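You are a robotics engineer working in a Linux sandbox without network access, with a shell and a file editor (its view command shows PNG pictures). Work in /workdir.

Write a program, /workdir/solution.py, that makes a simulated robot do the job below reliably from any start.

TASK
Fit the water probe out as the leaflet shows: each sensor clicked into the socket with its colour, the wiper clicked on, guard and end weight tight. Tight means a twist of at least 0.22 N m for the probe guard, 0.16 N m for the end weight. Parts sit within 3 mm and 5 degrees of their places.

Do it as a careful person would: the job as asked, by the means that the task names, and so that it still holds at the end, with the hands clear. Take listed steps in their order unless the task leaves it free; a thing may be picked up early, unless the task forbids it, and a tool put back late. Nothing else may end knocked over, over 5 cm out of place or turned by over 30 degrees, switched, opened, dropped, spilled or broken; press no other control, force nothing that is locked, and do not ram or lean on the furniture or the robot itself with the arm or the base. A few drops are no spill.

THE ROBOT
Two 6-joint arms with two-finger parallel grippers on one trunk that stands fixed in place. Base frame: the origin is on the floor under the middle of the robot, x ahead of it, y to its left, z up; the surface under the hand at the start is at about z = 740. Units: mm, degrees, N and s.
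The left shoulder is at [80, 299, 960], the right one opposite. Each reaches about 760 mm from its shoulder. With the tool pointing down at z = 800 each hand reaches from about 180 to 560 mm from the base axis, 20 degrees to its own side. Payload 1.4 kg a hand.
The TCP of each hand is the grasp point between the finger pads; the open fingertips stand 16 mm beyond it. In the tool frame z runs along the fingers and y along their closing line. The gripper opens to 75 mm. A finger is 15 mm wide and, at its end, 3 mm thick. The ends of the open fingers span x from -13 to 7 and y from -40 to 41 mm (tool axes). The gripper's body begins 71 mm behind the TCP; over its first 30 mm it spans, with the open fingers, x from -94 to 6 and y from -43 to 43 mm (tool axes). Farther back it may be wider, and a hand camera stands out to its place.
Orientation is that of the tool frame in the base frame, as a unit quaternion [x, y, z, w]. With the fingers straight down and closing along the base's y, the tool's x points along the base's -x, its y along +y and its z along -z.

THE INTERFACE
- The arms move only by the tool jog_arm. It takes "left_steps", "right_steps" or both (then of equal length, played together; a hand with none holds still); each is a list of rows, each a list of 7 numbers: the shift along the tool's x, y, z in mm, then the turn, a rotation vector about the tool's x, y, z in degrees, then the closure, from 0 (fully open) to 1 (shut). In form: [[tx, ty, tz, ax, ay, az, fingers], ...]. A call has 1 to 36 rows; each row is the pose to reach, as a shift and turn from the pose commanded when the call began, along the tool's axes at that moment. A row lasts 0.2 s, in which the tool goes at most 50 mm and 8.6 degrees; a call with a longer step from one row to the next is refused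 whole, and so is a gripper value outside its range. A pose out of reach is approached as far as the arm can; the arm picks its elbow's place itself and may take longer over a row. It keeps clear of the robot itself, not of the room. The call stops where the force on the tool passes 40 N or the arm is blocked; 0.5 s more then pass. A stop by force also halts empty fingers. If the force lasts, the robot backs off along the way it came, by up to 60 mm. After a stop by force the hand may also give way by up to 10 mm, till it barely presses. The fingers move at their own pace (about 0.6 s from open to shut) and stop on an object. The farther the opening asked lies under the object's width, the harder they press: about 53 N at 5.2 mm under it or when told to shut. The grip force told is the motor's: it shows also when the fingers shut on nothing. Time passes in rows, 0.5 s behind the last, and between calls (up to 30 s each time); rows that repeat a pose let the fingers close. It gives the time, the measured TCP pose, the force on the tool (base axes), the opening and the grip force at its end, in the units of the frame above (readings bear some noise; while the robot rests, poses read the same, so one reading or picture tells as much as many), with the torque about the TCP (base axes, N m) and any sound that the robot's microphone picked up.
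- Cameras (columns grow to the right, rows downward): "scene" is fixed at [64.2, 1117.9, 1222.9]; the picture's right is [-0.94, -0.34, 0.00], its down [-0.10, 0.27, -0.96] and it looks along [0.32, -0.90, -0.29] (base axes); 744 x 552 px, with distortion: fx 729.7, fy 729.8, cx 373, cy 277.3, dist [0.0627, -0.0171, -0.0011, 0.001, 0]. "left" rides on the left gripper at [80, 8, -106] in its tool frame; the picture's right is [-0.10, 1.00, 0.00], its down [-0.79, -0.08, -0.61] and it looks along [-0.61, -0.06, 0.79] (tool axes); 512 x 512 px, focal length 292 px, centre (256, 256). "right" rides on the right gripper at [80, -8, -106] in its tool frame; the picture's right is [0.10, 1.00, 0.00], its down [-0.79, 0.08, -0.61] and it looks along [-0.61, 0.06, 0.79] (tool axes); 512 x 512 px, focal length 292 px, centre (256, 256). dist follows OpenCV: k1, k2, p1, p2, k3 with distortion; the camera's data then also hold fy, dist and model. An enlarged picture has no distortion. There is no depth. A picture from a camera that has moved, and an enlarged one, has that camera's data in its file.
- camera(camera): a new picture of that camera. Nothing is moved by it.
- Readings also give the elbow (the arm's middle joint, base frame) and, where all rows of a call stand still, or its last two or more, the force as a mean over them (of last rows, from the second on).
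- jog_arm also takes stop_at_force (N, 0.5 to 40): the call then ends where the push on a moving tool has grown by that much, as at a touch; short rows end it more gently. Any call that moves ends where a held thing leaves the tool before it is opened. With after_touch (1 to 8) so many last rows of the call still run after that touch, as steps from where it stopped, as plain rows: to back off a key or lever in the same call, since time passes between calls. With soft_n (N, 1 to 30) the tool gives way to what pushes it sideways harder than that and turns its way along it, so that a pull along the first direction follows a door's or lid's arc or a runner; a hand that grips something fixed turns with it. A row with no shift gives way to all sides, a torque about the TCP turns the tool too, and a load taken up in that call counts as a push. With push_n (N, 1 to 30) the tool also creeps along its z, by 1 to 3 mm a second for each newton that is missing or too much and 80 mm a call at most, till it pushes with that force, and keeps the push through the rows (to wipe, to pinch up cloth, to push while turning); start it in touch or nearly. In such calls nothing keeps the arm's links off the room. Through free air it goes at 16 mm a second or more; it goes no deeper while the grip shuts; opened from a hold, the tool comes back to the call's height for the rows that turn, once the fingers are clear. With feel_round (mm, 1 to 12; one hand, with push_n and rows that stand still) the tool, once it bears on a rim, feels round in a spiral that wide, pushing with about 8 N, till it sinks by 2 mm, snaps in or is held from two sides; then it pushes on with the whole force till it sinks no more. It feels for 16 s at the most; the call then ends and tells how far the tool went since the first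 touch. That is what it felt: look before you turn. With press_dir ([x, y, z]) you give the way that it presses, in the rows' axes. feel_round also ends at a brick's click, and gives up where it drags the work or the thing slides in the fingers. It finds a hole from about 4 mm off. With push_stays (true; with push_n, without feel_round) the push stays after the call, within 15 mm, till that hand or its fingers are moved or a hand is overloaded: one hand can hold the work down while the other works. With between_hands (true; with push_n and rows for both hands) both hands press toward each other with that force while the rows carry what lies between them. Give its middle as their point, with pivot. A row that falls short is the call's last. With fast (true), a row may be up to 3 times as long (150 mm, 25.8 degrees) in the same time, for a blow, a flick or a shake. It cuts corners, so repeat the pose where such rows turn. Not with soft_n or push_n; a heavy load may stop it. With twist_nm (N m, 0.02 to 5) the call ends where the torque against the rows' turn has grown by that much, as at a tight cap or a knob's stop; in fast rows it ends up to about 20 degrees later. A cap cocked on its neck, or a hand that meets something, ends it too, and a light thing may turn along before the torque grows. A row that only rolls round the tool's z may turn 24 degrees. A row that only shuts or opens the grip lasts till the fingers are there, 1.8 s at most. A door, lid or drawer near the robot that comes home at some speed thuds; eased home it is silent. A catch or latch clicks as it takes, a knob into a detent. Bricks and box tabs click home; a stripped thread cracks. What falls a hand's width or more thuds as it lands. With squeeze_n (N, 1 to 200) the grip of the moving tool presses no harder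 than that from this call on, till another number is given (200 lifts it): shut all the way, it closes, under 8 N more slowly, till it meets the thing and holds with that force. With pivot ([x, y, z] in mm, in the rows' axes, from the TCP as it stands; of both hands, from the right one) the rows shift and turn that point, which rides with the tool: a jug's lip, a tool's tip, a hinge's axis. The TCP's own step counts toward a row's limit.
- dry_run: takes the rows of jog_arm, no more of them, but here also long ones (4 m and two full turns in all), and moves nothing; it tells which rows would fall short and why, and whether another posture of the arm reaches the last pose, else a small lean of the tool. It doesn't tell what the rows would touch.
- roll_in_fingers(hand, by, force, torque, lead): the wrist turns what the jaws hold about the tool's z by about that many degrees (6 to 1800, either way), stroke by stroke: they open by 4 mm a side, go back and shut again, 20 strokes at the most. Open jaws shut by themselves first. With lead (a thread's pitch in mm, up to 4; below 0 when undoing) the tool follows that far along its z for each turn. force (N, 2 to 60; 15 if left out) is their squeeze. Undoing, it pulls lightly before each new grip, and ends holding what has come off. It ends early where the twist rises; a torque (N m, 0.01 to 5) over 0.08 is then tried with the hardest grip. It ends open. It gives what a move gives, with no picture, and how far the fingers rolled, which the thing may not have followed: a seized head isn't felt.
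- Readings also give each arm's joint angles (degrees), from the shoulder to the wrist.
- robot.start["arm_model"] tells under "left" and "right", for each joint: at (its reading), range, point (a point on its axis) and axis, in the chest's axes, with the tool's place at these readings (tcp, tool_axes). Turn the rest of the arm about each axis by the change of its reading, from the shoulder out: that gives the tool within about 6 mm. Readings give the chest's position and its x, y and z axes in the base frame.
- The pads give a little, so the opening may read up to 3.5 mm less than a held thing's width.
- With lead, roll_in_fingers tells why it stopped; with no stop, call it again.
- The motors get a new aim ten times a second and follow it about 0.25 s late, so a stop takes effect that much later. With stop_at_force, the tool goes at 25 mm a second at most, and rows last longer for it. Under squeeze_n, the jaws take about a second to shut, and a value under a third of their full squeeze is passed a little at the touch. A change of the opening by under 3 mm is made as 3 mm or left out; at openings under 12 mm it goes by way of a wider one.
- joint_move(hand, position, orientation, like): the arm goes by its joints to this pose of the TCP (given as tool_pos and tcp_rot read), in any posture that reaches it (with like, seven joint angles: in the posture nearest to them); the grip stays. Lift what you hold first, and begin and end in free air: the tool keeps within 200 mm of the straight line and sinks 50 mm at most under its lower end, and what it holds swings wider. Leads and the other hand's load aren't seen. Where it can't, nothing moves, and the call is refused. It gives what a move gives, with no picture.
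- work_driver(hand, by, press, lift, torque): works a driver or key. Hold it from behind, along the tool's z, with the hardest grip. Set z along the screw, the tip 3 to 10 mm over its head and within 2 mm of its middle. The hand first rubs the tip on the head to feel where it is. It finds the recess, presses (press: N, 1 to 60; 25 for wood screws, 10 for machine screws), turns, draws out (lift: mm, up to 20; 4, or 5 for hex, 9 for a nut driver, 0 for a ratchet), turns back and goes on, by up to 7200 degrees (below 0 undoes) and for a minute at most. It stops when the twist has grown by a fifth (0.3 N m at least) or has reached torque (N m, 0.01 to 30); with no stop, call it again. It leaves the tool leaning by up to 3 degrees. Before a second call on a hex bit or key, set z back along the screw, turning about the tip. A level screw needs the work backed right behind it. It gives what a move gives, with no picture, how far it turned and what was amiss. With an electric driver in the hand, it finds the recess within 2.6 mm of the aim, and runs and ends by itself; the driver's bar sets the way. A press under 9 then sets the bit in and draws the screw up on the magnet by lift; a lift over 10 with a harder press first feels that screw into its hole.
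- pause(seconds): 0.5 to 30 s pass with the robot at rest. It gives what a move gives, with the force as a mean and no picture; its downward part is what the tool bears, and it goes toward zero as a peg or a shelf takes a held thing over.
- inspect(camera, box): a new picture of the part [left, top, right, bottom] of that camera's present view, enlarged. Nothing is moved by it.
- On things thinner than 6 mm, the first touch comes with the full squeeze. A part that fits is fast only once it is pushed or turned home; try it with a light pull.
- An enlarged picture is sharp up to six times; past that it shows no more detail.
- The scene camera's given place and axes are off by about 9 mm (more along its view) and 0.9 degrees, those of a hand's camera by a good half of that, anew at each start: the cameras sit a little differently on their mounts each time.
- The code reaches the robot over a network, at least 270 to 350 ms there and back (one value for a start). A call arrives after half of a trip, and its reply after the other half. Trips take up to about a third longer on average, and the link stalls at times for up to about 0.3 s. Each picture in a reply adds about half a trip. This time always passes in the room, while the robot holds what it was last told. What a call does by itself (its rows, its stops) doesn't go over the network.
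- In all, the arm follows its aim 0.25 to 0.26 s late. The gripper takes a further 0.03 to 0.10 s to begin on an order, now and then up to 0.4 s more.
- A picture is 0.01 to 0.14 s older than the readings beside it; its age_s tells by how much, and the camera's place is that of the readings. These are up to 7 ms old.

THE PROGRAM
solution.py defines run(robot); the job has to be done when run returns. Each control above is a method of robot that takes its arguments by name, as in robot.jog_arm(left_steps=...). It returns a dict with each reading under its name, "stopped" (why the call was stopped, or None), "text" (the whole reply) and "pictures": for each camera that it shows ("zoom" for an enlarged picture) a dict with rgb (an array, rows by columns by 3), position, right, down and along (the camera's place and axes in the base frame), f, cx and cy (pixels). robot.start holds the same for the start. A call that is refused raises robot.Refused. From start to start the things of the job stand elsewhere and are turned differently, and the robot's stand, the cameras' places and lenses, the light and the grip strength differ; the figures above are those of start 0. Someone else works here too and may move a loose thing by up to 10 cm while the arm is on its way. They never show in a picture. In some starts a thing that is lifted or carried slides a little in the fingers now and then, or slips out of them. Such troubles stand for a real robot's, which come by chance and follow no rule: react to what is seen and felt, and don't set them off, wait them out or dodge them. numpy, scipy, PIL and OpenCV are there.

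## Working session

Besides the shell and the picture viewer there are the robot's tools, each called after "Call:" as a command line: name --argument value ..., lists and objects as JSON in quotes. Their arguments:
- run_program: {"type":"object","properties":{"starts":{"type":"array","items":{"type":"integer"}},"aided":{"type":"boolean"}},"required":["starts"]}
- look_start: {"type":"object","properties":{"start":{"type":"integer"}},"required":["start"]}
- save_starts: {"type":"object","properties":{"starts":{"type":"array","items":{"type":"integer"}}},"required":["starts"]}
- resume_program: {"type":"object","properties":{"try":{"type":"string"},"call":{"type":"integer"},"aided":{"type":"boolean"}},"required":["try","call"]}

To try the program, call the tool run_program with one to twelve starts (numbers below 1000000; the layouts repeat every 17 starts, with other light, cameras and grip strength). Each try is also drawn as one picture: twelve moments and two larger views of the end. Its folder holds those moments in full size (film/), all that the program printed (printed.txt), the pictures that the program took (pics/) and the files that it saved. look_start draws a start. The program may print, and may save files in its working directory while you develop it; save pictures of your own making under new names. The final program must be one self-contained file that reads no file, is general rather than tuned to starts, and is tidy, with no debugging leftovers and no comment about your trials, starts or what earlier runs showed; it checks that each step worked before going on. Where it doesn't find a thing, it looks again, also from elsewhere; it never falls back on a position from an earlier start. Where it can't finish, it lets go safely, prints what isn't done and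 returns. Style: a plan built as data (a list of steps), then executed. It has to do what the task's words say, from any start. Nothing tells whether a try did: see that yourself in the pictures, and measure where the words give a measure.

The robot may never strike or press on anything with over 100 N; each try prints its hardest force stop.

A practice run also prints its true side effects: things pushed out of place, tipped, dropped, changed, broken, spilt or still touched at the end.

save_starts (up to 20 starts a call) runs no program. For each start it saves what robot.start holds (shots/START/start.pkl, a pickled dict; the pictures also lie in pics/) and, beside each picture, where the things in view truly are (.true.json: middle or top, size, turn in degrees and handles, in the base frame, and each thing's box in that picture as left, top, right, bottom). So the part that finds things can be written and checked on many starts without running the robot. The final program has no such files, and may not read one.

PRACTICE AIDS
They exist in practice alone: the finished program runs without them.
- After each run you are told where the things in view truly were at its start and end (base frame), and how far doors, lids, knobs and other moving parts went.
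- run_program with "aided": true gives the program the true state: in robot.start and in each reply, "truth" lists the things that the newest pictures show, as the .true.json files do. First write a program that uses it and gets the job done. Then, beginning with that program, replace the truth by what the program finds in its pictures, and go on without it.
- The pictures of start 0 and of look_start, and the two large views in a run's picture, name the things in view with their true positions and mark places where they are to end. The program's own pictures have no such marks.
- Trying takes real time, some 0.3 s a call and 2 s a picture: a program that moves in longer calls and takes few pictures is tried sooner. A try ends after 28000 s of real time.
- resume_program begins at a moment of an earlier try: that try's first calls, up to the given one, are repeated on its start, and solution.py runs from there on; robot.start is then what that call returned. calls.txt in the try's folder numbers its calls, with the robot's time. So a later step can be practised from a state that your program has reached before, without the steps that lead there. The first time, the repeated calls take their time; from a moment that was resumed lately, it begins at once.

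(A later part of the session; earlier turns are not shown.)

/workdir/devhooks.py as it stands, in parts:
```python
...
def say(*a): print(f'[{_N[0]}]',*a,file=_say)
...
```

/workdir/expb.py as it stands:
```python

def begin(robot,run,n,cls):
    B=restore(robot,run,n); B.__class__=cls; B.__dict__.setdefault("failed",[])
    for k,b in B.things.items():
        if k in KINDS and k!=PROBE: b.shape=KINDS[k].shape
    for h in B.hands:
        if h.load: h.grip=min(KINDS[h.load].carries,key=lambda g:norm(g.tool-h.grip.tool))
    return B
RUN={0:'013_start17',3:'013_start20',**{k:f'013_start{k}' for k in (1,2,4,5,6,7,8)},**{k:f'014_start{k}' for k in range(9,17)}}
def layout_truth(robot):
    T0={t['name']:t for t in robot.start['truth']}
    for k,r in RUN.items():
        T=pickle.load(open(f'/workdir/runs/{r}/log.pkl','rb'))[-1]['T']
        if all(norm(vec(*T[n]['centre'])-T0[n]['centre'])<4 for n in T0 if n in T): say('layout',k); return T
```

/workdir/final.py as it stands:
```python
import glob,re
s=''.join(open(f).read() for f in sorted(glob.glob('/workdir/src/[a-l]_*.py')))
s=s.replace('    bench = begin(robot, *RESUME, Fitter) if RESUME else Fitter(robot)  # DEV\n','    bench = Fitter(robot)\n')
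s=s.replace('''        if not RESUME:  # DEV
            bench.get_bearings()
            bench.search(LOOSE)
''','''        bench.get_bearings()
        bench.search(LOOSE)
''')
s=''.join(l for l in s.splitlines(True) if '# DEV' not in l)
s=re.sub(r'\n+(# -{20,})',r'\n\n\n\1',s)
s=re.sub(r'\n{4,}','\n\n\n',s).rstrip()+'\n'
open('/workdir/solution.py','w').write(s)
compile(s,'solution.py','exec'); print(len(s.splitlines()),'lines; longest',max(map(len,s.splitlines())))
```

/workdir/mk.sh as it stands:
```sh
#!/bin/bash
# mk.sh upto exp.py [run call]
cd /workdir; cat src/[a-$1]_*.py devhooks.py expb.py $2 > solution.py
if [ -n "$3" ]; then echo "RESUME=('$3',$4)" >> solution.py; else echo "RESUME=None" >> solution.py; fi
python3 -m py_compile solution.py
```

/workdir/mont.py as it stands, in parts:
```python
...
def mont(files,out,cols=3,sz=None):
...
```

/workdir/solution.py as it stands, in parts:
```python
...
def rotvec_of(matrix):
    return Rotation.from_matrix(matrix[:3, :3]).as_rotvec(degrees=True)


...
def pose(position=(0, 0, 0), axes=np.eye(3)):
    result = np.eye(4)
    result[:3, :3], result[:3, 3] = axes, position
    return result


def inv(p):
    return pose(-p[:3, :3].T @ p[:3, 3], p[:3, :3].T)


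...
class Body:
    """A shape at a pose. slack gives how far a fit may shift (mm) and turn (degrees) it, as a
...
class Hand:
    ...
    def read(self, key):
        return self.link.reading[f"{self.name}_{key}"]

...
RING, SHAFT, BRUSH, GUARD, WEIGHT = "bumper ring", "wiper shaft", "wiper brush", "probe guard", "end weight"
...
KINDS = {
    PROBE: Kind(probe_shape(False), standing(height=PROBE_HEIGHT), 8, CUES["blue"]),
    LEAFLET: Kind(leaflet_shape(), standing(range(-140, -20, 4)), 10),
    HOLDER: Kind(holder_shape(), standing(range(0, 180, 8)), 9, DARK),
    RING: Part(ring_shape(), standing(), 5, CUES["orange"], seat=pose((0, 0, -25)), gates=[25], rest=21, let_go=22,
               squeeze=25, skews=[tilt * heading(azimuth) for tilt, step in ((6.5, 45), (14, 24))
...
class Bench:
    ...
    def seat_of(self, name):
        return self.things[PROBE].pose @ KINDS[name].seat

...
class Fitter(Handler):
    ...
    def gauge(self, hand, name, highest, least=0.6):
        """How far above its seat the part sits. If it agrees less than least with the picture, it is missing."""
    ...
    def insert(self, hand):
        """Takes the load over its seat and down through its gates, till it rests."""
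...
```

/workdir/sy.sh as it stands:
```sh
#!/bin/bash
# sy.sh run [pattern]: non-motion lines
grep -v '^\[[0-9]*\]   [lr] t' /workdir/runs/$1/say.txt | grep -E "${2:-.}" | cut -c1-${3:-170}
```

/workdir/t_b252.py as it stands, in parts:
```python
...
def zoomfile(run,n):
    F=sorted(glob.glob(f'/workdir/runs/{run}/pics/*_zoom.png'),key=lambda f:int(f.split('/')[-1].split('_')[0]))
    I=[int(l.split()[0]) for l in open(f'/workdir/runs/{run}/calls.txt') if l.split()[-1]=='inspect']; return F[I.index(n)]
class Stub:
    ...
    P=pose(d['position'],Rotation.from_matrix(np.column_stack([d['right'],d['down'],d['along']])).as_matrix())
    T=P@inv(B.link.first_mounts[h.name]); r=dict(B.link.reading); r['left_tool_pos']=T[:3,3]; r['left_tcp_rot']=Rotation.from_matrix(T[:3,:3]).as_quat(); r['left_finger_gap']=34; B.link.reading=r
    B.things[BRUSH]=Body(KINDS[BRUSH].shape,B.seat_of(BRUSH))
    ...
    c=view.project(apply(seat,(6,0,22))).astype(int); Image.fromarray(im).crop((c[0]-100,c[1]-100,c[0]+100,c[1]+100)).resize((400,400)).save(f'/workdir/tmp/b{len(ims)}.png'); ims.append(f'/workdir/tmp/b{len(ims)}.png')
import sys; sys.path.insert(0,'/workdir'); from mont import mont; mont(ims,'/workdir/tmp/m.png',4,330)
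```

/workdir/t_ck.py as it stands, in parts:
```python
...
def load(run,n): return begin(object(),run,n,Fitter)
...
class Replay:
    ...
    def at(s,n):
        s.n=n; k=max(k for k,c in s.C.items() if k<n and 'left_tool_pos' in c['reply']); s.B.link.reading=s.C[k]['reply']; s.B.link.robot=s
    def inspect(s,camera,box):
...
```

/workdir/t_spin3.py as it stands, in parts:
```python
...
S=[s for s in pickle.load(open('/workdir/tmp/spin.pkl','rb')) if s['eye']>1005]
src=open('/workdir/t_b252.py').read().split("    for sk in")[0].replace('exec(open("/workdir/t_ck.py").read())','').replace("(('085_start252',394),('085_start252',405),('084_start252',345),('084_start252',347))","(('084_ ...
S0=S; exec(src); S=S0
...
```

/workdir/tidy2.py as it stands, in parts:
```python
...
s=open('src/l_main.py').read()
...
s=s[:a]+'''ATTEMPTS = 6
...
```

```bash
cd /workdir && python3 final.py && python3 lint.py && cp solution.py final_v5.py && grep -n -E "DEV|truth|open\(|pickle|say\(|note\(|dump\(|RESUME" solution.py | head; grep -n "^import\|^from" solution.py; diff final_v4.py solution.py | head -50
```

```text
2170 lines; longest 120
unused def run
7:import collections
8:import contextlib
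9:import copy
10:import functools
11:import itertools
13:import cv2
14:import numpy as np
15:from scipy.sparse.csgraph import dijkstra
16:from scipy.spatial import ConvexHull
17:from scipy.spatial.transform import Rotation
643a644,656
> def best_spin(view, shape, at, hub=8):
>     """The pose, turned a little about its axis, in which the edges beyond the hub's radius (mm) show best."""
>     def strength(spun):
>         points, pixels, normal, cues = view.outline(Body(shape, spun))
>         far = np.hypot(*apply(inv(spun), points)[:, :2].T) > hub
>         if far.sum() < 4:
>             return 0
>         sigma = 0.2 * view.f / np.median(view.depth(points))
>         return edge_score(view, pixels[None, far], normal[None, far], cues[far], sigma).mean()
> 
>     return max((at @ upright((0, 0, 0), turn) for turn in sorted(np.arange(-14, 14.1, 0.5), key=abs)), key=strength)
> 
> 
1800a1814,1817
>         if not part.is_round:
>             spun = Body(part.shape, best_spin(view, part.shape, seat @ off), slack((0.5, 0.5, 1), (0.4, 0.4, 3)))
>             fit(view, spun, (1, 0.7, 0.5, 0.4))
>             off = inv(seat) @ spun.pose
1968c1985
<         for allowed in (2, 2, 2.5, 3, 3.5):
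---
>         for allowed in (1.6, 1.8, 2, 2.5, 2.8):
```

Call:
run_program --starts '[320,316,307,308,309,310,311,312,314,318,321,322]'

```text
start 320: the program ran to its end; ended at 1258 s after 758 calls; force stops 3, the hardest at 43 N; side effects: none; picture: runs/087_start320/film.png
truly, at the start (base frame, mm): bumper ring middle [624.0, 99.0, 745.0], turned -109.0 degrees; green oxygen sensor middle [327.0, 582.0, 783.0], turned -45.0 degrees; blue acidity sensor middle [353.0, 556.0, 783.0], turned -45.0 degrees; yellow turbidity sensor middle [378.0, 531.0, 783.0], turned -45.0 degrees; red conductivity sensor middle [404.0, 505.0, 783.0], turned -45.0 degrees; wiper shaft middle [429.0, 480.0, 795.0], turned -45.0 degrees; wiper brush middle [462.0, 447.0, 780.0], turned -45.0 degrees; probe guard middle [568.0, 272.0, 769.0], turned 107.0 degrees; end weight middle [318.0, 211.0, 750.0], turned 52.0 degrees; sensor holder middle [394.0, 515.0, 765.0], turned -45.0 degrees; probe leaflet middle [626.0, 589.0, 873.0], turned -34.0 degrees
truly, at the end (base frame, mm): bumper ring middle [424.0, 367.0, 830.0], turned -72.0 degrees; green oxygen sensor middle [441.0, 368.0, 878.0], turned -76.0 degrees; blue acidity sensor middle [408.0, 368.0, 877.0], turned -76.0 degrees; yellow turbidity sensor middle [424.0, 384.0, 877.0], turned -104.0 degrees; red conductivity sensor middle [424.0, 351.0, 877.0], turned -49.0 degrees; wiper shaft middle [424.0, 368.0, 889.0], turned -31.0 degrees; wiper brush middle [429.0, 363.0, 931.0], turned -46.0 degrees; probe guard middle [424.0, 368.0, 902.0], turned -123.0 degrees; end weight middle [424.0, 368.0, 971.0], turned 178.0 degrees; sensor holder middle [394.0, 515.0, 765.0], turned -45.0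 degrees; funnel lid middle [92.0, 735.0, 753.0], turned -45.0 degrees
The probe guard is tight at 0.52 N m.
Trying again: the fingers missed the end weight.
Trying again: the end weight slipped out of the fingers.
The end weight is tight at 0.62 N m.
The probe is fitted out.

start 316: the program ran to its end; ended at 1144 s after 679 calls; force stops 1, the hardest at 45 N; side effects: none; picture: runs/087_start316/film.png
truly, at the start (base frame, mm): bumper ring middle [528.0, 7.0, 745.0], turned 142.0 degrees; green oxygen sensor middle [302.0, 602.0, 783.0], turned -67.0 degrees; blue acidity sensor middle [316.0, 569.0, 783.0], turned -67.0 degrees; yellow turbidity sensor middle [330.0, 536.0, 783.0], turned -67.0 degrees; red conductivity sensor middle [344.0, 502.0, 783.0], turned -67.0 degrees; wiper shaft middle [357.0, 469.0, 795.0], turned -67.0 degrees; wiper brush middle [376.0, 426.0, 780.0], turned -67.0 degrees; probe guard middle [556.0, 227.0, 769.0], turned -156.0 degrees; end weight middle [512.0, 433.0, 750.0], turned -138.0 degrees; sensor holder middle [338.0, 515.0, 765.0], turned -67.0 degrees; funnel lid middle [92.0, 665.0, 753.0], turned -45.0 degrees
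truly, at the end (base frame, mm): bumper ring middle [424.0, 297.0, 830.0], turned 173.0 degrees; green oxygen sensor middle [441.0, 297.0, 877.0], turned -122.0 degrees; blue acidity sensor middle [408.0, 297.0, 877.0], turned -122.0 degrees; yellow turbidity sensor middle [424.0, 314.0, 877.0], turned -134.0 degrees; red conductivity sensor middle [424.0, 280.0, 877.0], turned -77.0 degrees; wiper shaft middle [424.0, 297.0, 889.0], turned -142.0 degrees; wiper brush middle [429.0, 292.0, 931.0], turned -45.0 degrees; probe guard middle [424.0, 297.0, 902.0], turned -152.0 degrees; end weight middle [424.0, 297.0, 971.0], turned -157.0 degrees; sensor holder middle [338.0, 516.0, 765.0], turned -67.0 degrees; funnel lid middle [92.0, 665.0, 753.0], turned -45.0 degrees; silicone bung middle [4.0, 661.0, 753.0], turned -45.0 degrees
The probe guard is tight at 0.91 N m.
The end weight is tight at 0.46 N m.
The probe is fitted out.

start 307: the program ran to its end; ended at 1104 s after 657 calls; force stops 0; side effects: none; picture: runs/087_start307/film.png
truly, at the start (base frame, mm): bumper ring middle [406.0, -75.0, 745.0], turned -94.0 degrees; green oxygen sensor middle [581.0, 259.0, 783.0], turned -111.0 degrees; blue acidity sensor middle [568.0, 225.0, 783.0], turned -111.0 degrees; yellow turbidity sensor middle [555.0, 191.0, 783.0], turned -111.0 degrees; red conductivity sensor middle [542.0, 158.0, 783.0], turned -111.0 degrees; wiper shaft middle [529.0, 124.0, 795.0], turned -111.0 degrees; wiper brush middle [512.0, 81.0, 780.0], turned -111.0 degrees; probe guard middle [328.0, -255.0, 769.0], turned 126.0 degrees; end weight middle [666.0, -391.0, 750.0], turned -178.0 degrees; silicone bung middle [470.0, 465.0, 753.0], turned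 -90.0 degrees; filter funnel middle [540.0, 525.0, 779.0], turned -90.0 degrees; funnel lid middle [535.0, 405.0, 753.0], turned -90.0 degrees; suction flask middle [505.0, 648.0, 795.0], turned -90.0 degrees
truly, at the end (base frame, mm): bumper ring middle [510.0, -90.0, 830.0], turned -110.0 degrees; green oxygen sensor middle [522.0, -102.0, 877.0], turned -145.0 degrees; blue acidity sensor middle [498.0, -78.0, 877.0], turned -147.0 degrees; yellow turbidity sensor middle [522.0, -78.0, 877.0], turned -173.0 degrees; red conductivity sensor middle [498.0, -102.0, 877.0], turned -117.0 degrees; wiper shaft middle [510.0, -90.0, 889.0], turned -150.0 degrees; wiper brush middle [510.0, -97.0, 931.0], turned -91.0 degrees; probe guard middle [510.0, -90.0, 902.0], turned -143.0 degrees; end weight middle [510.0, -90.0, 971.0], turned -144.0 degrees; silicone bung middle [470.0, 465.0, 753.0], turned -90.0 degrees
The probe guard is tight at 0.48 N m.
The end weight is tight at 0.69 N m.
The probe is fitted out.

start 308: the program ran to its end; ended at 1002 s after 574 calls; force stops 0; side effects: none; picture: runs/087_start308/film.png
truly, at the start (base frame, mm): bumper ring middle [405.0, -367.0, 745.0], turned 98.0 degrees; green oxygen sensor middle [593.0, 307.0, 783.0], turned -117.0 degrees; blue acidity sensor middle [577.0, 274.0, 783.0], turned -117.0 degrees; yellow turbidity sensor middle [561.0, 242.0, 783.0], turned -117.0 degrees; red conductivity sensor middle [545.0, 210.0, 783.0], turned -117.0 degrees; wiper shaft middle [529.0, 178.0, 795.0], turned -117.0 degrees; wiper brush middle [508.0, 136.0, 780.0], turned -117.0 degrees; probe guard middle [535.0, -234.0, 769.0], turned -64.0 degrees; end weight middle [439.0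, -75.0, 750.0], turned -114.0 degrees; silicone bung middle [520.0, 565.0, 753.0], turned -90.0 degrees; funnel lid middle [585.0, 505.0, 753.0], turned -90.0 degrees; filter funnel middle [590.0, 625.0, 779.0], turned -90.0 degrees
truly, at the end (base frame, mm): bumper ring middle [559.0, 10.0, 830.0], turned 135.0 degrees; green oxygen sensor middle [572.0, -2.0, 877.0], turned -145.0 degrees; blue acidity sensor middle [548.0, 21.0, 877.0], turned -154.0 degrees; yellow turbidity sensor middle [572.0, 21.0, 877.0], turned -176.0 degrees; red conductivity sensor middle [548.0, -2.0, 877.0], turned -112.0 degrees; wiper shaft middle [560.0, 10.0, 889.0], turned -134.0 degrees; wiper brush middle [560.0, 3.0, 931.0], turned -90.0 degrees; probe guard middle [560.0, 10.0, 902.0], turned -155.0 degrees; end weight middle [560.0, 10.0, 971.0], turned -99.0 degrees
The probe guard is tight at 0.46 N m.
The end weight is tight at 0.51 N m.
The probe is fitted out.

start 309: the program ran to its end; ended at 1085 s after 628 calls; force stops 0; side effects: none; picture: runs/087_start309/film.png
truly, at the start (base frame, mm): bumper ring middle [357.0, -27.0, 745.0], turned -64.0 degrees; green oxygen sensor middle [531.0, 250.0, 783.0], turned -112.0 degrees; blue acidity sensor middle [517.0, 217.0, 783.0], turned -112.0 degrees; yellow turbidity sensor middle [504.0, 184.0, 783.0], turned -112.0 degrees; red conductivity sensor middle [490.0, 150.0, 783.0], turned -112.0 degrees; wiper shaft middle [477.0, 117.0, 795.0], turned -112.0 degrees; wiper brush middle [460.0, 74.0, 780.0], turned -112.0 degrees; probe guard middle [627.0, -101.0, 769.0], turned 145.0 degrees; end weight middle [450.0, -197.0, 750.0], turned -59.0 degrees; silicone bung middle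 [470.0, 515.0, 753.0], turned -90.0 degrees; filter funnel middle [540.0, 575.0, 779.0], turned -90.0 degrees; funnel lid middle [535.0, 455.0, 753.0], turned -90.0 degrees; suction flask middle [505.0, 697.0, 795.0], turned -90.0 degrees; sensor holder middle [496.0, 163.0, 765.0], turned -112.0 degrees
truly, at the end (base frame, mm): bumper ring middle [510.0, -40.0, 830.0], turned -76.0 degrees; green oxygen sensor middle [522.0, -52.0, 877.0], turned -147.0 degrees; blue acidity sensor middle [498.0, -29.0, 877.0], turned -147.0 degrees; yellow turbidity sensor middle [522.0, -29.0, 877.0], turned -170.0 degrees; red conductivity sensor middle [498.0, -52.0, 877.0], turned -114.0 degrees; wiper shaft middle [510.0, -40.0, 889.0], turned -163.0 degrees; wiper brush middle [510.0, -47.0, 931.0], turned -90.0 degrees; probe guard middle [510.0, -40.0, 902.0], turned 167.0 degrees; end weight middle [510.0, -40.0, 971.0], turned -45.0 degrees; silicone bung middle [470.0, 515.0, 753.0], turned -90.0 degrees
The probe guard is tight at 0.70 N m.
The end weight is tight at 0.76 N m.
The probe is fitted out.

start 310: the program ran to its end; ended at 1007 s after 585 calls; force stops 0; side effects: none; picture: runs/087_start310/film.png
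truly, at the start (base frame, mm): bumper ring middle [523.0, -282.0, 745.0], turned 63.0 degrees; green oxygen sensor middle [500.0, 262.0, 783.0], turned -103.0 degrees; blue acidity sensor middle [492.0, 227.0, 783.0], turned -103.0 degrees; yellow turbidity sensor middle [484.0, 192.0, 783.0], turned -103.0 degrees; red conductivity sensor middle [476.0, 157.0, 783.0], turned -103.0 degrees; wiper shaft middle [468.0, 122.0, 795.0], turned -103.0 degrees; wiper brush middle [457.0, 76.0, 780.0], turned -103.0 degrees; probe guard middle [540.0, -150.0, 769.0], turned 82.0 degrees; end weight middle [657.0, -3.0, 750.0], turned 26.0 degrees; funnel lid middle [585.0, 555.0, 753.0], turned -90.0 degrees; sensor holder middle [479.0, 170.0, 765.0], turned -103.0 degrees
truly, at the end (base frame, mm): bumper ring middle [560.0, 59.0, 830.0], turned 101.0 degrees; green oxygen sensor middle [572.0, 48.0, 877.0], turned -124.0 degrees; blue acidity sensor middle [548.0, 71.0, 877.0], turned -140.0 degrees; yellow turbidity sensor middle [572.0, 71.0, 877.0], turned -161.0 degrees; red conductivity sensor middle [548.0, 48.0, 877.0], turned -102.0 degrees; wiper shaft middle [560.0, 60.0, 889.0], turned -74.0 degrees; wiper brush middle [560.0, 53.0, 931.0], turned -91.0 degrees; probe guard middle [560.0, 60.0, 902.0], turned -149.0 degrees; end weight middle [560.0, 60.0, 971.0], turned 29.0 degrees
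The probe guard is tight at 0.48 N m.
The end weight is tight at 0.69 N m.
The probe is fitted out.

start 311: the program ran to its end; ended at 1160 s after 698 calls; force stops 0; side effects: none; picture: runs/087_start311/film.png
truly, at the start (base frame, mm): bumper ring middle [458.0, -236.0, 745.0], turned -123.0 degrees; green oxygen sensor middle [442.0, 296.0, 783.0], turned -103.0 degrees; blue acidity sensor middle [433.0, 261.0, 783.0], turned -103.0 degrees; yellow turbidity sensor middle [425.0, 226.0, 783.0], turned -103.0 degrees; red conductivity sensor middle [417.0, 191.0, 783.0], turned -103.0 degrees; wiper shaft middle [408.0, 156.0, 795.0], turned -103.0 degrees; wiper brush middle [398.0, 110.0, 780.0], turned -103.0 degrees; probe guard middle [618.0, 14.0, 769.0], turned 42.0 degrees; end weight middle [491.0, -87.0, 750.0], turned -93.0 degrees; silicone bung middle [470.0, 665.0, 753.0], turned -90.0 degrees; sensor holder middle [420.0, 204.0, 765.0], turned -103.0 degrees; funnel lid middle [535.0, 605.0, 753.0], turned -90.0 degrees; filter funnel middle [540.0, 725.0, 779.0], turned -90.0 degrees
truly, at the end (base frame, mm): bumper ring middle [511.0, 110.0, 830.0], turned -94.0 degrees; green oxygen sensor middle [522.0, 98.0, 877.0], turned -130.0 degrees; blue acidity sensor middle [498.0, 121.0, 877.0], turned -147.0 degrees; yellow turbidity sensor middle [522.0, 121.0, 877.0], turned -169.0 degrees; red conductivity sensor middle [498.0, 98.0, 877.0], turned -102.0 degrees; wiper shaft middle [510.0, 110.0, 889.0], turned -76.0 degrees; wiper brush middle [510.0, 103.0, 931.0], turned -90.0 degrees; probe guard middle [510.0, 110.0, 902.0], turned -4.0 degrees; end weight middle [510.0, 110.0, 971.0], turned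 -74.0 degrees
Trying again: the probe guard slipped out of the fingers.
The probe guard is tight at 0.97 N m.
The end weight is tight at 0.68 N m.
The probe is fitted out.

start 312: the program ran to its end; ended at 1179 s after 687 calls; force stops 0; side effects: none; picture: runs/087_start312/film.png
truly, at the start (base frame, mm): bumper ring middle [664.0, 9.0, 745.0], turned 36.0 degrees; green oxygen sensor middle [432.0, 258.0, 783.0], turned -77.0 degrees; blue acidity sensor middle [440.0, 223.0, 783.0], turned -77.0 degrees; yellow turbidity sensor middle [448.0, 188.0, 783.0], turned -77.0 degrees; red conductivity sensor middle [456.0, 153.0, 783.0], turned -77.0 degrees; wiper shaft middle [464.0, 117.0, 795.0], turned -77.0 degrees; wiper brush middle [474.0, 72.0, 780.0], turned -77.0 degrees; probe guard middle [489.0, -191.0, 769.0], turned -167.0 degrees; end weight middle [525.0, -362.0, 750.0], turned -115.0 degrees; sensor holder middle [453.0, 166.0, 765.0], turned -77.0 degrees
truly, at the end (base frame, mm): bumper ring middle [560.0, -40.0, 830.0], turned 14.0 degrees; green oxygen sensor middle [572.0, -52.0, 877.0], turned -110.0 degrees; blue acidity sensor middle [548.0, -29.0, 877.0], turned -117.0 degrees; yellow turbidity sensor middle [572.0, -29.0, 877.0], turned -132.0 degrees; red conductivity sensor middle [548.0, -52.0, 877.0], turned -78.0 degrees; wiper shaft middle [560.0, -40.0, 889.0], turned -132.0 degrees; wiper brush middle [560.0, -47.0, 931.0], turned -90.0 degrees; probe guard middle [560.0, -40.0, 902.0], turned -165.0 degrees; end weight middle [560.0, -40.0, 971.0], turned -72.0 degrees
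Trying again: the bumper ring does not go in.
The probe guard is tight at 0.89 N m.
The end weight is tight at 0.61 N m.
The probe is fitted out.

start 314: the program ran to its end; ended at 1129 s after 668 calls; force stops 0; side effects: none; picture: runs/087_start314/film.png
truly, at the start (base frame, mm): bumper ring middle [401.0, 19.0, 745.0], turned -25.0 degrees; green oxygen sensor middle [421.0, 316.0, 783.0], turned -94.0 degrees; blue acidity sensor middle [419.0, 280.0, 783.0], turned -94.0 degrees; yellow turbidity sensor middle [416.0, 244.0, 783.0], turned -94.0 degrees; red conductivity sensor middle [414.0, 208.0, 783.0], turned -94.0 degrees; wiper shaft middle [411.0, 172.0, 795.0], turned -94.0 degrees; wiper brush middle [408.0, 126.0, 780.0], turned -94.0 degrees; probe guard middle [360.0, -226.0, 769.0], turned 165.0 degrees; end weight middle [560.0, -245.0, 750.0], turned 71.0 degrees; sensor holder middle [415.0, 222.0, 765.0], turned -94.0 degrees; probe leaflet middle [704.0, 75.0, 873.0], turned -84.0 degrees
truly, at the end (base frame, mm): bumper ring middle [510.0, 9.0, 830.0], turned -37.0 degrees; green oxygen sensor middle [522.0, -2.0, 877.0], turned -133.0 degrees; blue acidity sensor middle [498.0, 21.0, 877.0], turned -92.0 degrees; yellow turbidity sensor middle [522.0, 21.0, 877.0], turned -152.0 degrees; red conductivity sensor middle [498.0, -2.0, 877.0], turned -98.0 degrees; wiper shaft middle [510.0, 10.0, 889.0], turned -73.0 degrees; wiper brush middle [510.0, 3.0, 931.0], turned -92.0 degrees; probe guard middle [510.0, 10.0, 902.0], turned 143.0 degrees; end weight middle [510.0, 10.0, 971.0], turned 86.0 degrees; silicone bung middle [470.0, 565.0, 753.0], turned -90.0 degrees
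Trying again: the probe guard is not where it was.
The probe guard is tight at 0.53 N m.
The end weight is tight at 0.65 N m.
The probe is fitted out.

start 318: the program ran to its end; ended at 987 s after 577 calls; force stops 0; side effects: none; picture: runs/087_start318/film.png
truly, at the start (base frame, mm): bumper ring middle [451.0, -437.0, 745.0], turned -137.0 degrees; green oxygen sensor middle [459.0, 266.0, 783.0], turned -92.0 degrees; blue acidity sensor middle [458.0, 230.0, 783.0], turned -92.0 degrees; yellow turbidity sensor middle [457.0, 194.0, 783.0], turned -92.0 degrees; red conductivity sensor middle [455.0, 158.0, 783.0], turned -92.0 degrees; wiper shaft middle [454.0, 122.0, 795.0], turned -92.0 degrees; wiper brush middle [452.0, 75.0, 780.0], turned -92.0 degrees; probe guard middle [602.0, -227.0, 769.0], turned 50.0 degrees; end weight middle [447.0, -314.0, 750.0], turned -51.0 degrees; silicone bung middle [520.0, 515.0, 753.0], turned -90.0 degrees; funnel lid middle [585.0, 455.0, 753.0], turned -90.0 degrees; sensor holder middle [456.0, 172.0, 765.0], turned -92.0 degrees; filter funnel middle [590.0, 575.0, 779.0], turned -90.0 degrees; suction flask middle [555.0, 697.0, 795.0], turned -90.0 degrees
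truly, at the end (base frame, mm): bumper ring middle [560.0, -41.0, 830.0], turned -81.0 degrees; green oxygen sensor middle [572.0, -52.0, 877.0], turned -121.0 degrees; blue acidity sensor middle [548.0, -29.0, 877.0], turned -125.0 degrees; yellow turbidity sensor middle [572.0, -29.0, 877.0], turned -145.0 degrees; red conductivity sensor middle [548.0, -52.0, 877.0], turned -93.0 degrees; wiper shaft middle [560.0, -40.0, 889.0], turned -138.0 degrees; wiper brush middle [560.0, -47.0, 931.0], turned -90.0 degrees; probe guard middle [560.0, -40.0, 902.0], turned -96.0 degrees; end weight middle [560.0, -40.0, 971.0], turned -26.0 degrees
The probe guard is tight at 1.06 N m.
The end weight is tight at 0.82 N m.
The probe is fitted out.

start 321: the program ran to its end; ended at 998 s after 611 calls; force stops 0; side effects: none; picture: runs/087_start321/film.png
truly, at the start (base frame, mm): bumper ring middle [580.0, -181.0, 745.0], turned -71.0 degrees; green oxygen sensor middle [436.0, 372.0, 783.0], turned -59.0 degrees; blue acidity sensor middle [455.0, 341.0, 783.0], turned -59.0 degrees; yellow turbidity sensor middle [474.0, 310.0, 783.0], turned -59.0 degrees; red conductivity sensor middle [493.0, 279.0, 783.0], turned -59.0 degrees; wiper shaft middle [511.0, 249.0, 795.0], turned -59.0 degrees; wiper brush middle [536.0, 209.0, 780.0], turned -59.0 degrees; probe guard middle [611.0, -53.0, 769.0], turned 21.0 degrees; end weight middle [371.0, -285.0, 750.0], turned -47.0 degrees; silicone bung middle [520.0, 615.0, 753.0], turned -90.0 degrees; sensor holder middle [485.0, 291.0, 765.0], turned -59.0 degrees; funnel lid middle [585.0, 555.0, 753.0], turned -90.0 degrees
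truly, at the end (base frame, mm): bumper ring middle [559.0, 60.0, 830.0], turned -49.0 degrees; green oxygen sensor middle [572.0, 48.0, 877.0], turned -93.0 degrees; blue acidity sensor middle [548.0, 71.0, 877.0], turned -110.0 degrees; yellow turbidity sensor middle [572.0, 71.0, 877.0], turned -134.0 degrees; red conductivity sensor middle [548.0, 48.0, 877.0], turned -74.0 degrees; wiper shaft middle [560.0, 60.0, 889.0], turned -46.0 degrees; wiper brush middle [560.0, 53.0, 931.0], turned -90.0 degrees; probe guard middle [560.0, 60.0, 902.0], turned -124.0 degrees; end weight middle [560.0, 60.0, 971.0], turned -8.0 degrees
The probe guard is tight at 0.44 N m.
The end weight is tight at 0.65 N m.
The probe is fitted out.

start 322: the program ran to its end; ended at 1011 s after 569 calls; force stops 0; side effects: none; picture: runs/087_start322/film.png
truly, at the start (base frame, mm): bumper ring middle [603.0, -249.0, 745.0], turned 18.0 degrees; green oxygen sensor middle [437.0, 287.0, 783.0], turned -82.0 degrees; blue acidity sensor middle [442.0, 251.0, 783.0], turned -82.0 degrees; yellow turbidity sensor middle [447.0, 215.0, 783.0], turned -82.0 degrees; red conductivity sensor middle [451.0, 180.0, 783.0], turned -82.0 degrees; wiper shaft middle [456.0, 144.0, 795.0], turned -82.0 degrees; wiper brush middle [462.0, 98.0, 780.0], turned -82.0 degrees; probe guard middle [424.0, -241.0, 769.0], turned 57.0 degrees; end weight middle [527.0, -431.0, 750.0], turned -124.0 degrees; silicone bung middle [520.0, 515.0, 753.0], turned -90.0 degrees; sensor holder middle [450.0, 194.0, 765.0], turned -82.0 degrees; funnel lid middle [585.0, 455.0, 753.0], turned -90.0 degrees; filter funnel middle [590.0, 575.0, 779.0], turned -90.0 degrees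; suction flask middle [555.0, 697.0, 795.0], turned -90.0 degrees
truly, at the end (base frame, mm): bumper ring middle [560.0, -41.0, 830.0], turned 44.0 degrees; green oxygen sensor middle [572.0, -52.0, 877.0], turned -116.0 degrees; blue acidity sensor middle [548.0, -29.0, 877.0], turned -121.0 degrees; yellow turbidity sensor middle [572.0, -29.0, 877.0], turned -143.0 degrees; red conductivity sensor middle [548.0, -52.0, 877.0], turned -89.0 degrees; wiper shaft middle [560.0, -40.0, 889.0], turned -131.0 degrees; wiper brush middle [560.0, -47.0, 931.0], turned -92.0 degrees; probe guard middle [560.0, -40.0, 902.0], turned -164.0 degrees; end weight middle [560.0, -40.0, 971.0], turned -80.0 degrees
The probe guard is tight at 0.56 N m.
The end weight is tight at 0.42 N m.
The probe is fitted out.
```

```bash
cd /workdir && cmp solution.py final_v5.py && echo final in place; cat runs/087_start320/printed.txt; python3 - <<'E'
import glob,json,numpy as np
from PIL import Image,ImageDraw
R='runs/087_start320'
F=sorted(glob.glob(R+'/pics/*_zoom.png'),key=lambda f:int(f.split('/')[-1].split('_')[0]))
C=[l.split() for l in open(R+'/calls.txt')]; I=[(int(c[0]),float(c[1])) for c in C if c[-1]=='inspect']
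print(set(' '.join(c[3:]) for c in C))
for (n,t),f in zip(I,F):
    if 75<n<215:
        d=json.load(open(f[:-4]+'.json')); print(n,t,np.round(d['position']).astype(int).tolist(),end=' | ')
E
grep -n "def heard_click" -B1 -A8 src/e_arm.py; grep -n "sounds" src/*.py
```

```text
final in place
The probe guard is tight at 0.52 N m.
Trying again: the fingers missed the end weight.
Trying again: the end weight slipped out of the fingers.
The end weight is tight at 0.62 N m.
The probe is fitted out.
{'inspect', 'pause', 'jog_arm'}
76 124.0 [294, 326, 910] | 78 126.5 [292, 326, 891] | 80 128.5 [294, 326, 890] | 82 130.7 [294, 326, 889] | 86 134.9 [294, 326, 883] | 89 138.8 [287, 325, 910] | 91 149.3 [208, 479, 887] | 93 151.5 [210, 480, 845] | 100 161.2 [224, 492, 869] | 102 165.3 [306, 353, 953] | 104 167.6 [304, 354, 938] | 106 169.6 [306, 353, 937] | 111 175.2 [306, 352, 929] | 114 178.5 [311, 353, 921] | 116 181.5 [310, 353, 920] | 118 184.1 [310, 352, 918] | 120 186.6 [309, 352, 918] | 122 189.3 [309, 352, 917] | 124 191.8 [308, 351, 915] | 127 195.6 [309, 352, 918] | 128 196.2 [309, 352, 918] | 130 198.1 [310, 352, 921] | 134 202.8 [275, 346, 920] | 136 205.7 [227, 437, 888] | 138 207.9 [248, 452, 842] | 143 214.8 [263, 461, 870] | 145 218.7 [306, 449, 954] | 147 221.1 [309, 449, 937] | 153 228.1 [309, 449, 921] | 155 229.9 [309, 449, 920] | 157 232.3 [308, 449, 918] | 159 234.6 [308, 449, 919] | 161 236.9 [307, 449, 918] | 165 243.4 [279, 463, 921] | 167 246.9 [275, 443, 888] | 169 249.2 [266, 436, 843] | 175 256.9 [282, 446, 869] | 177 261.0 [296, 302, 953] | 179 263.5 [299, 304, 940] | 181 265.6 [301, 303, 940] | 183 267.7 [301, 303, 941] | 188 273.4 [302, 304, 932] | 192 280.3 [300, 302, 922] | 194 282.2 [300, 304, 922] | 196 284.7 [300, 302, 919] | 200 289.7 [273, 289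, 922] | 202 293.3 [215, 457, 882] | 204 295.4 [223, 459, 836] | 210 303.5 [236, 472, 865] | 212 307.0 [265, 379, 946] | 214 309.4 [267, 377, 932] | 220-
221:    def heard_click(self):
222-        """Whether a catch was heard to take, and not to pop open since."""
223-        return any(sound in self.sounds.rpartition("pop")[2] for sound in ("snap", "click"))
224-
225-    def heard_pop(self):
226-        return "pop" in self.sounds and not self.heard_click()
227-
228-    def reconcile(self, hand, seen):
229-        """Takes one more sighting of the fixed, upright probe and finds the joint offsets that make all
src/e_arm.py:209:        self.robot, self.reading, self.sounds = robot, robot.start, ""
src/e_arm.py:218:            self.sounds += str(reply.get("heard", ""))
src/e_arm.py:223:        return any(sound in self.sounds.rpartition("pop")[2] for sound in ("snap", "click"))
src/e_arm.py:226:        return "pop" in self.sounds and not self.heard_click()
src/k_fit.py:253:        self.link.sounds = ""
src/k_fit.py:266:            self.link.sounds = ""
```

```bash
cd /workdir && for r in $(ls runs | grep -E "^0[678][0-9]_"); do [ -f runs/$r/say.txt ] && ./sy.sh $r "\] pull " 110 | sed "s/^/$r /"; done | cut -c1-120 | tail -32; echo; python3 - <<'E'
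import pickle,glob,numpy as np
H=[]
for f in glob.glob('/workdir/runs/0[78]*_start*/say.txt'):
    for l in open(f):
        if ' gauge ' in l and ('sensor' in l or 'shaft' in l):
            try: H.append((float(l.split('[')[2].split(']')[0].split()[2]), l.split("('T',")[1].split(',')[2].strip(),'shaft' in l))
            except Exception: pass
import collections
for k in sorted({h[1:] for h in H}):
    x=[h[0] for h in H if h[1:]==k]; print(k,len(x),np.percentile(x,[0,5,50,95,99,100]).round(2))
E
./mk.sh l exp0.py
```

```text
064_start65 [510] pull 3.48 [ 2.7  0.2 -3.5] ('T', 410, 368, 842, -75, 4)
064_start65 [528] pull 3.67 [-0.1  1.1 -2.1] ('T', 410, 368, 841, -75, 4)
064_start65 [546] pull 3.84 [ 4.5  0.8 -0.7] ('T', 410, 368, 841, -75, 4)
064_start65 [566] pull 3.31 [ 4.7  0.3 -0.5] ('T', 410, 368, 841, -74, 4)
064_start65 [584] pull 3.8 [4.2 0.5 0.7] ('T', 410, 368, 841, -74, 4)
064_start65 [621] pull 3.54 [ 5.1  1.3 -1.4] ('T', 410, 368, 843, -74, 4)
064_start65 [641] pull 3.43 [-0.1 -0.8 -2.2] ('T', 410, 368, 841, -74, 4)
064_start65 [659] pull 4.8 [ 0.9  0.1 -3.1] ('T', 410, 368, 843, -75, 4)
064_start65 [677] pull 4.78 [ 2.8  1.1 -0.7] ('T', 410, 368, 843, -74, 3)
064_start65 [695] pull 4.66 [ 2.  -0.8  2.4] ('T', 410, 368, 842, -75, 4)
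064_start65 [736] pull 4.21 [ 2.5  0.5 -3. ] ('T', 410, 368, 843, -74, 4)
064_start65 [754] pull 4.88 [ 2.6  0.4 -1.5] ('T', 410, 368, 844, -73, 4)
064_start65 [772] pull 3.14 [ 3.6 -0.2 -3.5] ('T', 410, 368, 841, -73, 3)
064_start65 [790] pull 5.47 [ 5.9  1.8 -1.3] ('T', 410, 368, 843, -73, 4)
064_start65 [808] pull 5.18 [2.1 2.7 2.1] ('T', 410, 368, 843, -73, 4)
064_start65 [850] pull 2.9 [ 3.8  0.2 -3.4] ('T', 410, 368, 842, -74, 3)
064_start65 [868] pull 4.47 [ 2.1  1.1 -4. ] ('T', 410, 368, 843, -74, 4)
064_start65 [886] pull 4.62 [ 0.2 -0.6  3.6] ('T', 410, 368, 842, -74, 4)
064_start65 [904] pull 3.78 [ 2.   1.3 -3.5] ('T', 410, 368, 841, -74, 4)
064_start65 [922] pull 4.6 [ 1.1 -0.3 -2.4] ('T', 410, 368, 843, -74, 3)
065_start71 [284] pull 0.1 [-1.6 -1.7 -9.5] ('T', 510, -40, 838, -164, 0)
066_start77 [132] pull 0.1 [-4.5  1.   6.2] ('T', 522, 98, 838, -149, 0)
066_start78 [281] pull 0.53 [ 1.3 -1.3  4.4] ('T', 426, 281, 839, -79, 3)
071_start99 [475] pull 7.58 [-2.6 -3.5 -2.7] ('T', 430, 362, 926, -51, 4)
072_start111 [244] pull 0.17 [-3.8  3.3  3.6] ('T', 500, 120, 839, -171, 3)
075_start136 [287] pull 5.34 [-2.2 -2.  -2.5] ('T', 512, 10, 845, -169, 2)
077_start154 [123] pull 0.07 [ 4.9 -3.5 -5.3] ('T', 522, -102, 838, -145, 0)
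077_start163 [349] pull 6.38 [ 1.5 -0.1  2.8] ('T', 429, 293, 924, -45, 5)
077_start184 [324] pull 4.57 [-2.4 -1.2 -1.7] ('T', 429, 362, 922, -50, 4)
079_start197 [333] pull 5.59 [-1.3  0.7 -3.2] ('T', 431, 293, 924, -43, 5)
082_start220 [277] pull 0.13 [-8.2  5.8  4.2] ('T', 550, -30, 839, -120, 4)
086_start273 [235] pull 0.08 [ 2.2 -2.9 -4.8] ('T', 498, -102, 838, -106, 0)

('738', True) 4 [-0.62 -0.43  1.75  5.44  5.81  5.9 ]
('739', True) 1 [-0.68 -0.68 -0.68 -0.68 -0.68 -0.68]
('743', False) 1 [3.36 3.36 3.36 3.36 3.36 3.36]
('743', True) 1 [1.95 1.95 1.95 1.95 1.95 1.95]
('744', False) 1 [0.61 0.61 0.61 0.61 0.61 0.61]
('838', False) 348 [-0.89 -0.53 -0.06  0.39  0.55  0.66]
('838', True) 83 [-0.53 -0.09  0.31  0.61  0.74  0.76]
('839', False) 2 [0.98 0.98 1.02 1.07 1.07 1.07]
```

Call:
run_program --starts '[320]' --aided true

```text
start 320: the program ran to its end; ended at 1573 s after 904 calls; force stops 0; side effects: none; picture: runs/088_start320/film.png
truly, at the start (base frame, mm): bumper ring middle [624.0, 99.0, 745.0], turned -109.0 degrees; green oxygen sensor middle [327.0, 582.0, 783.0], turned -45.0 degrees; blue acidity sensor middle [353.0, 556.0, 783.0], turned -45.0 degrees; yellow turbidity sensor middle [378.0, 531.0, 783.0], turned -45.0 degrees; red conductivity sensor middle [404.0, 505.0, 783.0], turned -45.0 degrees; wiper shaft middle [429.0, 480.0, 795.0], turned -45.0 degrees; wiper brush middle [462.0, 447.0, 780.0], turned -45.0 degrees; probe guard middle [568.0, 272.0, 769.0], turned 107.0 degrees; end weight middle [318.0, 211.0, 750.0], turned 52.0 degrees; sensor holder middle [394.0, 515.0, 765.0], turned -45.0 degrees; probe leaflet middle [626.0, 589.0, 873.0], turned -34.0 degrees
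truly, at the end (base frame, mm): bumper ring middle [424.0, 368.0, 830.0], turned -78.0 degrees; green oxygen sensor middle [441.0, 368.0, 877.0], turned -80.0 degrees; blue acidity sensor middle [408.0, 368.0, 877.0], turned -83.0 degrees; yellow turbidity sensor middle [424.0, 384.0, 877.0], turned -104.0 degrees; red conductivity sensor middle [424.0, 351.0, 877.0], turned -50.0 degrees; wiper shaft middle [424.0, 368.0, 889.0], turned -29.0 degrees; wiper brush middle [429.0, 363.0, 931.0], turned -44.0 degrees; probe guard middle [424.0, 368.0, 902.0], turned 144.0 degrees; end weight middle [424.0, 368.0, 971.0], turned 174.0 degrees; sensor holder middle [394.0, 515.0, 765.0], turned -45.0 degrees; funnel lid middle [92.0, 735.0, 753.0], turned -45.0 degrees
Trying again: the probe guard is not where it was.
Trying again: the probe guard is not where it was.
Trying again: the probe guard is not where it was.
The probe guard is tight at 0.55 N m.
Trying again: the end weight slipped out of the fingers.
The end weight is tight at 0.48 N m.
The probe is fitted out.
```

```bash
cd /workdir && cp final_v5.py solution.py && ./sy.sh 088_start320 "press|pull|gauge (green|yellow)|choice green" 150 | head -24
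```

```text
[97] choice green sensor left 0 32 False
[127] press 4 [-0.21  0.   -0.99] true [ 0.24  0.26 -0.11] [-7.4 -1.5  6.7] False
[129] press 8 [ 0.5 -0.  -1.7] true [ 1.34  0.48 -0.24] [-1.1 -0.8 12.5] False
[131] press 12 [-0.3  -0.61 -3.38] true [ 0.85  0.38 -1.22] [-6.7 -1.2 12.9] True
[135] gauge green sensor 0.98 [-0.07 -0.03 -0.23] [0.03 0.   0.  ] ('T', 441, 368, 838, -80, 0)
[161] press 4 [ 0.02 -0.21 -0.99] true [ 0.11  0.16 -0.51] [0.9 0.8 5. ] False
[163] press 8 [-0.18 -0.11 -1.69] true [ 0.13  0.18 -0.62] [2.1 2.3 8. ] False
[165] press 12 [-0.57  0.39 -2.38] true [ 0.23  0.08 -0.67] [ 2.2  0.8 10.2] False
[167] press 16 [-0.83 -0.42 -4.3 ] true [ 0.58  0.16 -1.58] [ 1.6  0.8 14.9] True
[171] gauge yellow sensor 0.97 [-0.26 -0.14 -0.45] [-0.25  0.02 -0.03] ('T', 424, 384, 838, -104, 0)
[201] press 4 [-0.3  -0.51 -1.8 ] true [-0.46 -0.25 -0.79] [-13.5  -1.9  14.6] True
[236] press 4 [-0.5  -0.51 -1.09] true [-0.14  0.36 -0.23] [-0.2  0.2  6.5] False
[238] press 8 [-0.28 -0.3  -2.11] true [ 0.34  0.55 -0.28] [-5.2 -0.4 11.8] False
[240] press 12 [-1.15 -0.91 -4.83] true [ 0.34  0.35 -0.31] [-6.2 -0.7 14.3] False
[242] press 16 [-2.22 -1.3  -7.25] true [ 0.57  0.34 -0.42] [-3.9  0.  16.1] False
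[244] press 20 [-3.51 -1.5  -9.66] true [ 0.12  0.61 -1.32] [-14.1   1.3  23.9] True
[293] press 4 [ 0.3  -0.21 -0.7 ] true [ 0.49 -0.23 -0.25] [ 1.9 -0.7  9. ] False
[295] press 8 [ 0.2   0.81 -1.49] true [ 0.7   0.08 -0.23] [-1.7 -0.2 10.5] False
[297] press 12 [-0.2   0.91 -1.89] true [ 0.46  0.12 -0.23] [-2.2 -0.6 11.4] False
[299] press 16 [ 0.19  0.5  -2.89] true [ 1.35  0.74 -0.57] [-0.7 -0.7 17.1] False
[301] press 20 [-1.6  -0.72 -4.81] true [ 0.14  0.13 -1.45] [-1.6 -0.5 19.2] True
[334] press 4 [-0.2  -0.8  -0.91] true [ 0.2  -0.05 -0.21] [-5.4 -1.3  6.4] False
[336] press 8 [-0.58 -0.3  -1.9 ] true [ 0.28 -0.06 -0.31] [-5.1 -0.3  8.3] False
[338] press 12 [-0.89 -0.19 -2.5 ] true [ 0.14  0.04 -0.48] [-0.8  3.3 14.2] False
```

```bash
cd /workdir && cmp solution.py final_v5.py && echo final in place; cat > t_g320.py <<'E'
exec(open("/workdir/t_ck.py").read())
cks=sorted(int(f.split('/')[-1][:-4]) for f in glob.glob('/workdir/runs/088_start320/ck/*.pkl'))
B=load('088_start320',[c for c in cks if c>=135][0]); h=B.hands[0]; N='green sensor'
def zoomfile(run,n):
    F=sorted(glob.glob(f'/workdir/runs/{run}/pics/*_zoom.png'),key=lambda f:int(f.split('/')[-1].split('_')[0]))
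    I=[int(l.split()[0]) for l in open(f'/workdir/runs/{run}/calls.txt') if l.split()[-1]=='inspect']; return F[I.index(n)]
class Stub:
    def inspect(s,camera,box):
        d=json.load(open(s.p[:-4]+'.json')); d['rgb']=np.array(Image.open(s.p).convert('RGB')); return dict(pictures=dict(zoom=d),text='')
S=Stub(); B.link.robot=S; B.fitted=[RING]; ims=[]
for run,n in (('088_start320',135),('087_start320',134)):
    S.p=zoomfile(run,n); d=json.load(open(S.p[:-4]+'.json'))
    P=pose(d['position'],Rotation.from_matrix(np.column_stack([d['right'],d['down'],d['along']])).as_matrix())
    T=P@inv(B.link.first_mounts[h.name]); r=dict(B.link.reading); r['left_tool_pos']=T[:3,3]; r['left_tcp_rot']=Rotation.from_matrix(T[:3,:3]).as_quat(); r['left_finger_gap']=25; B.link.reading=r
    B.things[N]=Body(KINDS[N].shape,B.seat_of(N)); hgt=B.gauge(h,N,9); off=inv(B.seat_of(N))@B.things[N].pose
    print('R',run,n,round(hgt,2),rotvec_of(off).round(2)); ims.append(S.p)
ims+=[zoomfile('087_start320',n) for n in (124,130)]
import sys; sys.path.insert(0,'/workdir'); from mont import mont; mont(ims,'/workdir/tmp/m.png',4,330)
E
python3 t_g320.py 2>&1 | grep "^R"; for x in "082_start220 277" "072_start111 244" "066_start78 281" "077_start154 123" "086_start273 235" "065_start71 284" "066_start77 132"; do set -- $x; ./sy.sh $1 "gauge" 140 | awk -v n=$2 '{k=substr($1,2)+0; if(k>n && k<n+14) print}' | sed "s/^/$1 /"; done
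```

```text
final in place
R 088_start320 135 -0.23 [ 0.06  0.05 -0.01]
R 087_start320 134 0.86 [-0.03 -0.12  0.  ]
082_start220 [281] gauge blue sensor 1.0 [-0.35 -0.34  0.98] [ 0.02 -0.02 -0.  ] ('T', 548, -29, 839, -120, 0)
072_start111 [248] gauge blue sensor 0.95 [-0.49 -0.41  1.07] [ 0.12 -0.04  0.  ] ('T', 498, 121, 839, -178, 0)
066_start78 [285] gauge red sensor 0.99 [0.21 0.01 1.16] [-0.21  0.04 -0.04] ('T', 424, 280, 839, -78, 0)
077_start154 [127] gauge green sensor 0.98 [-0.11 -0.18 -0.33] [-0.14 -0.04  0.03] ('T', 522, -102, 838, -146, 0)
086_start273 [239] gauge red sensor 0.99 [0.11 0.3  0.47] [-0.72  0.32  0.1 ] ('T', 498, -102, 838, -106, 0)
065_start71 [288] gauge wiper shaft 0.97 [0.14 0.02 0.08] [-0.04 -0.05 -0.01] ('T', 510, -40, 838, -164, 0)
066_start77 [136] gauge green sensor 0.98 [-0.18  0.11 -0.12] [ 0.11  0.12 -0.02] ('T', 522, 98, 838, -149, 0)
```

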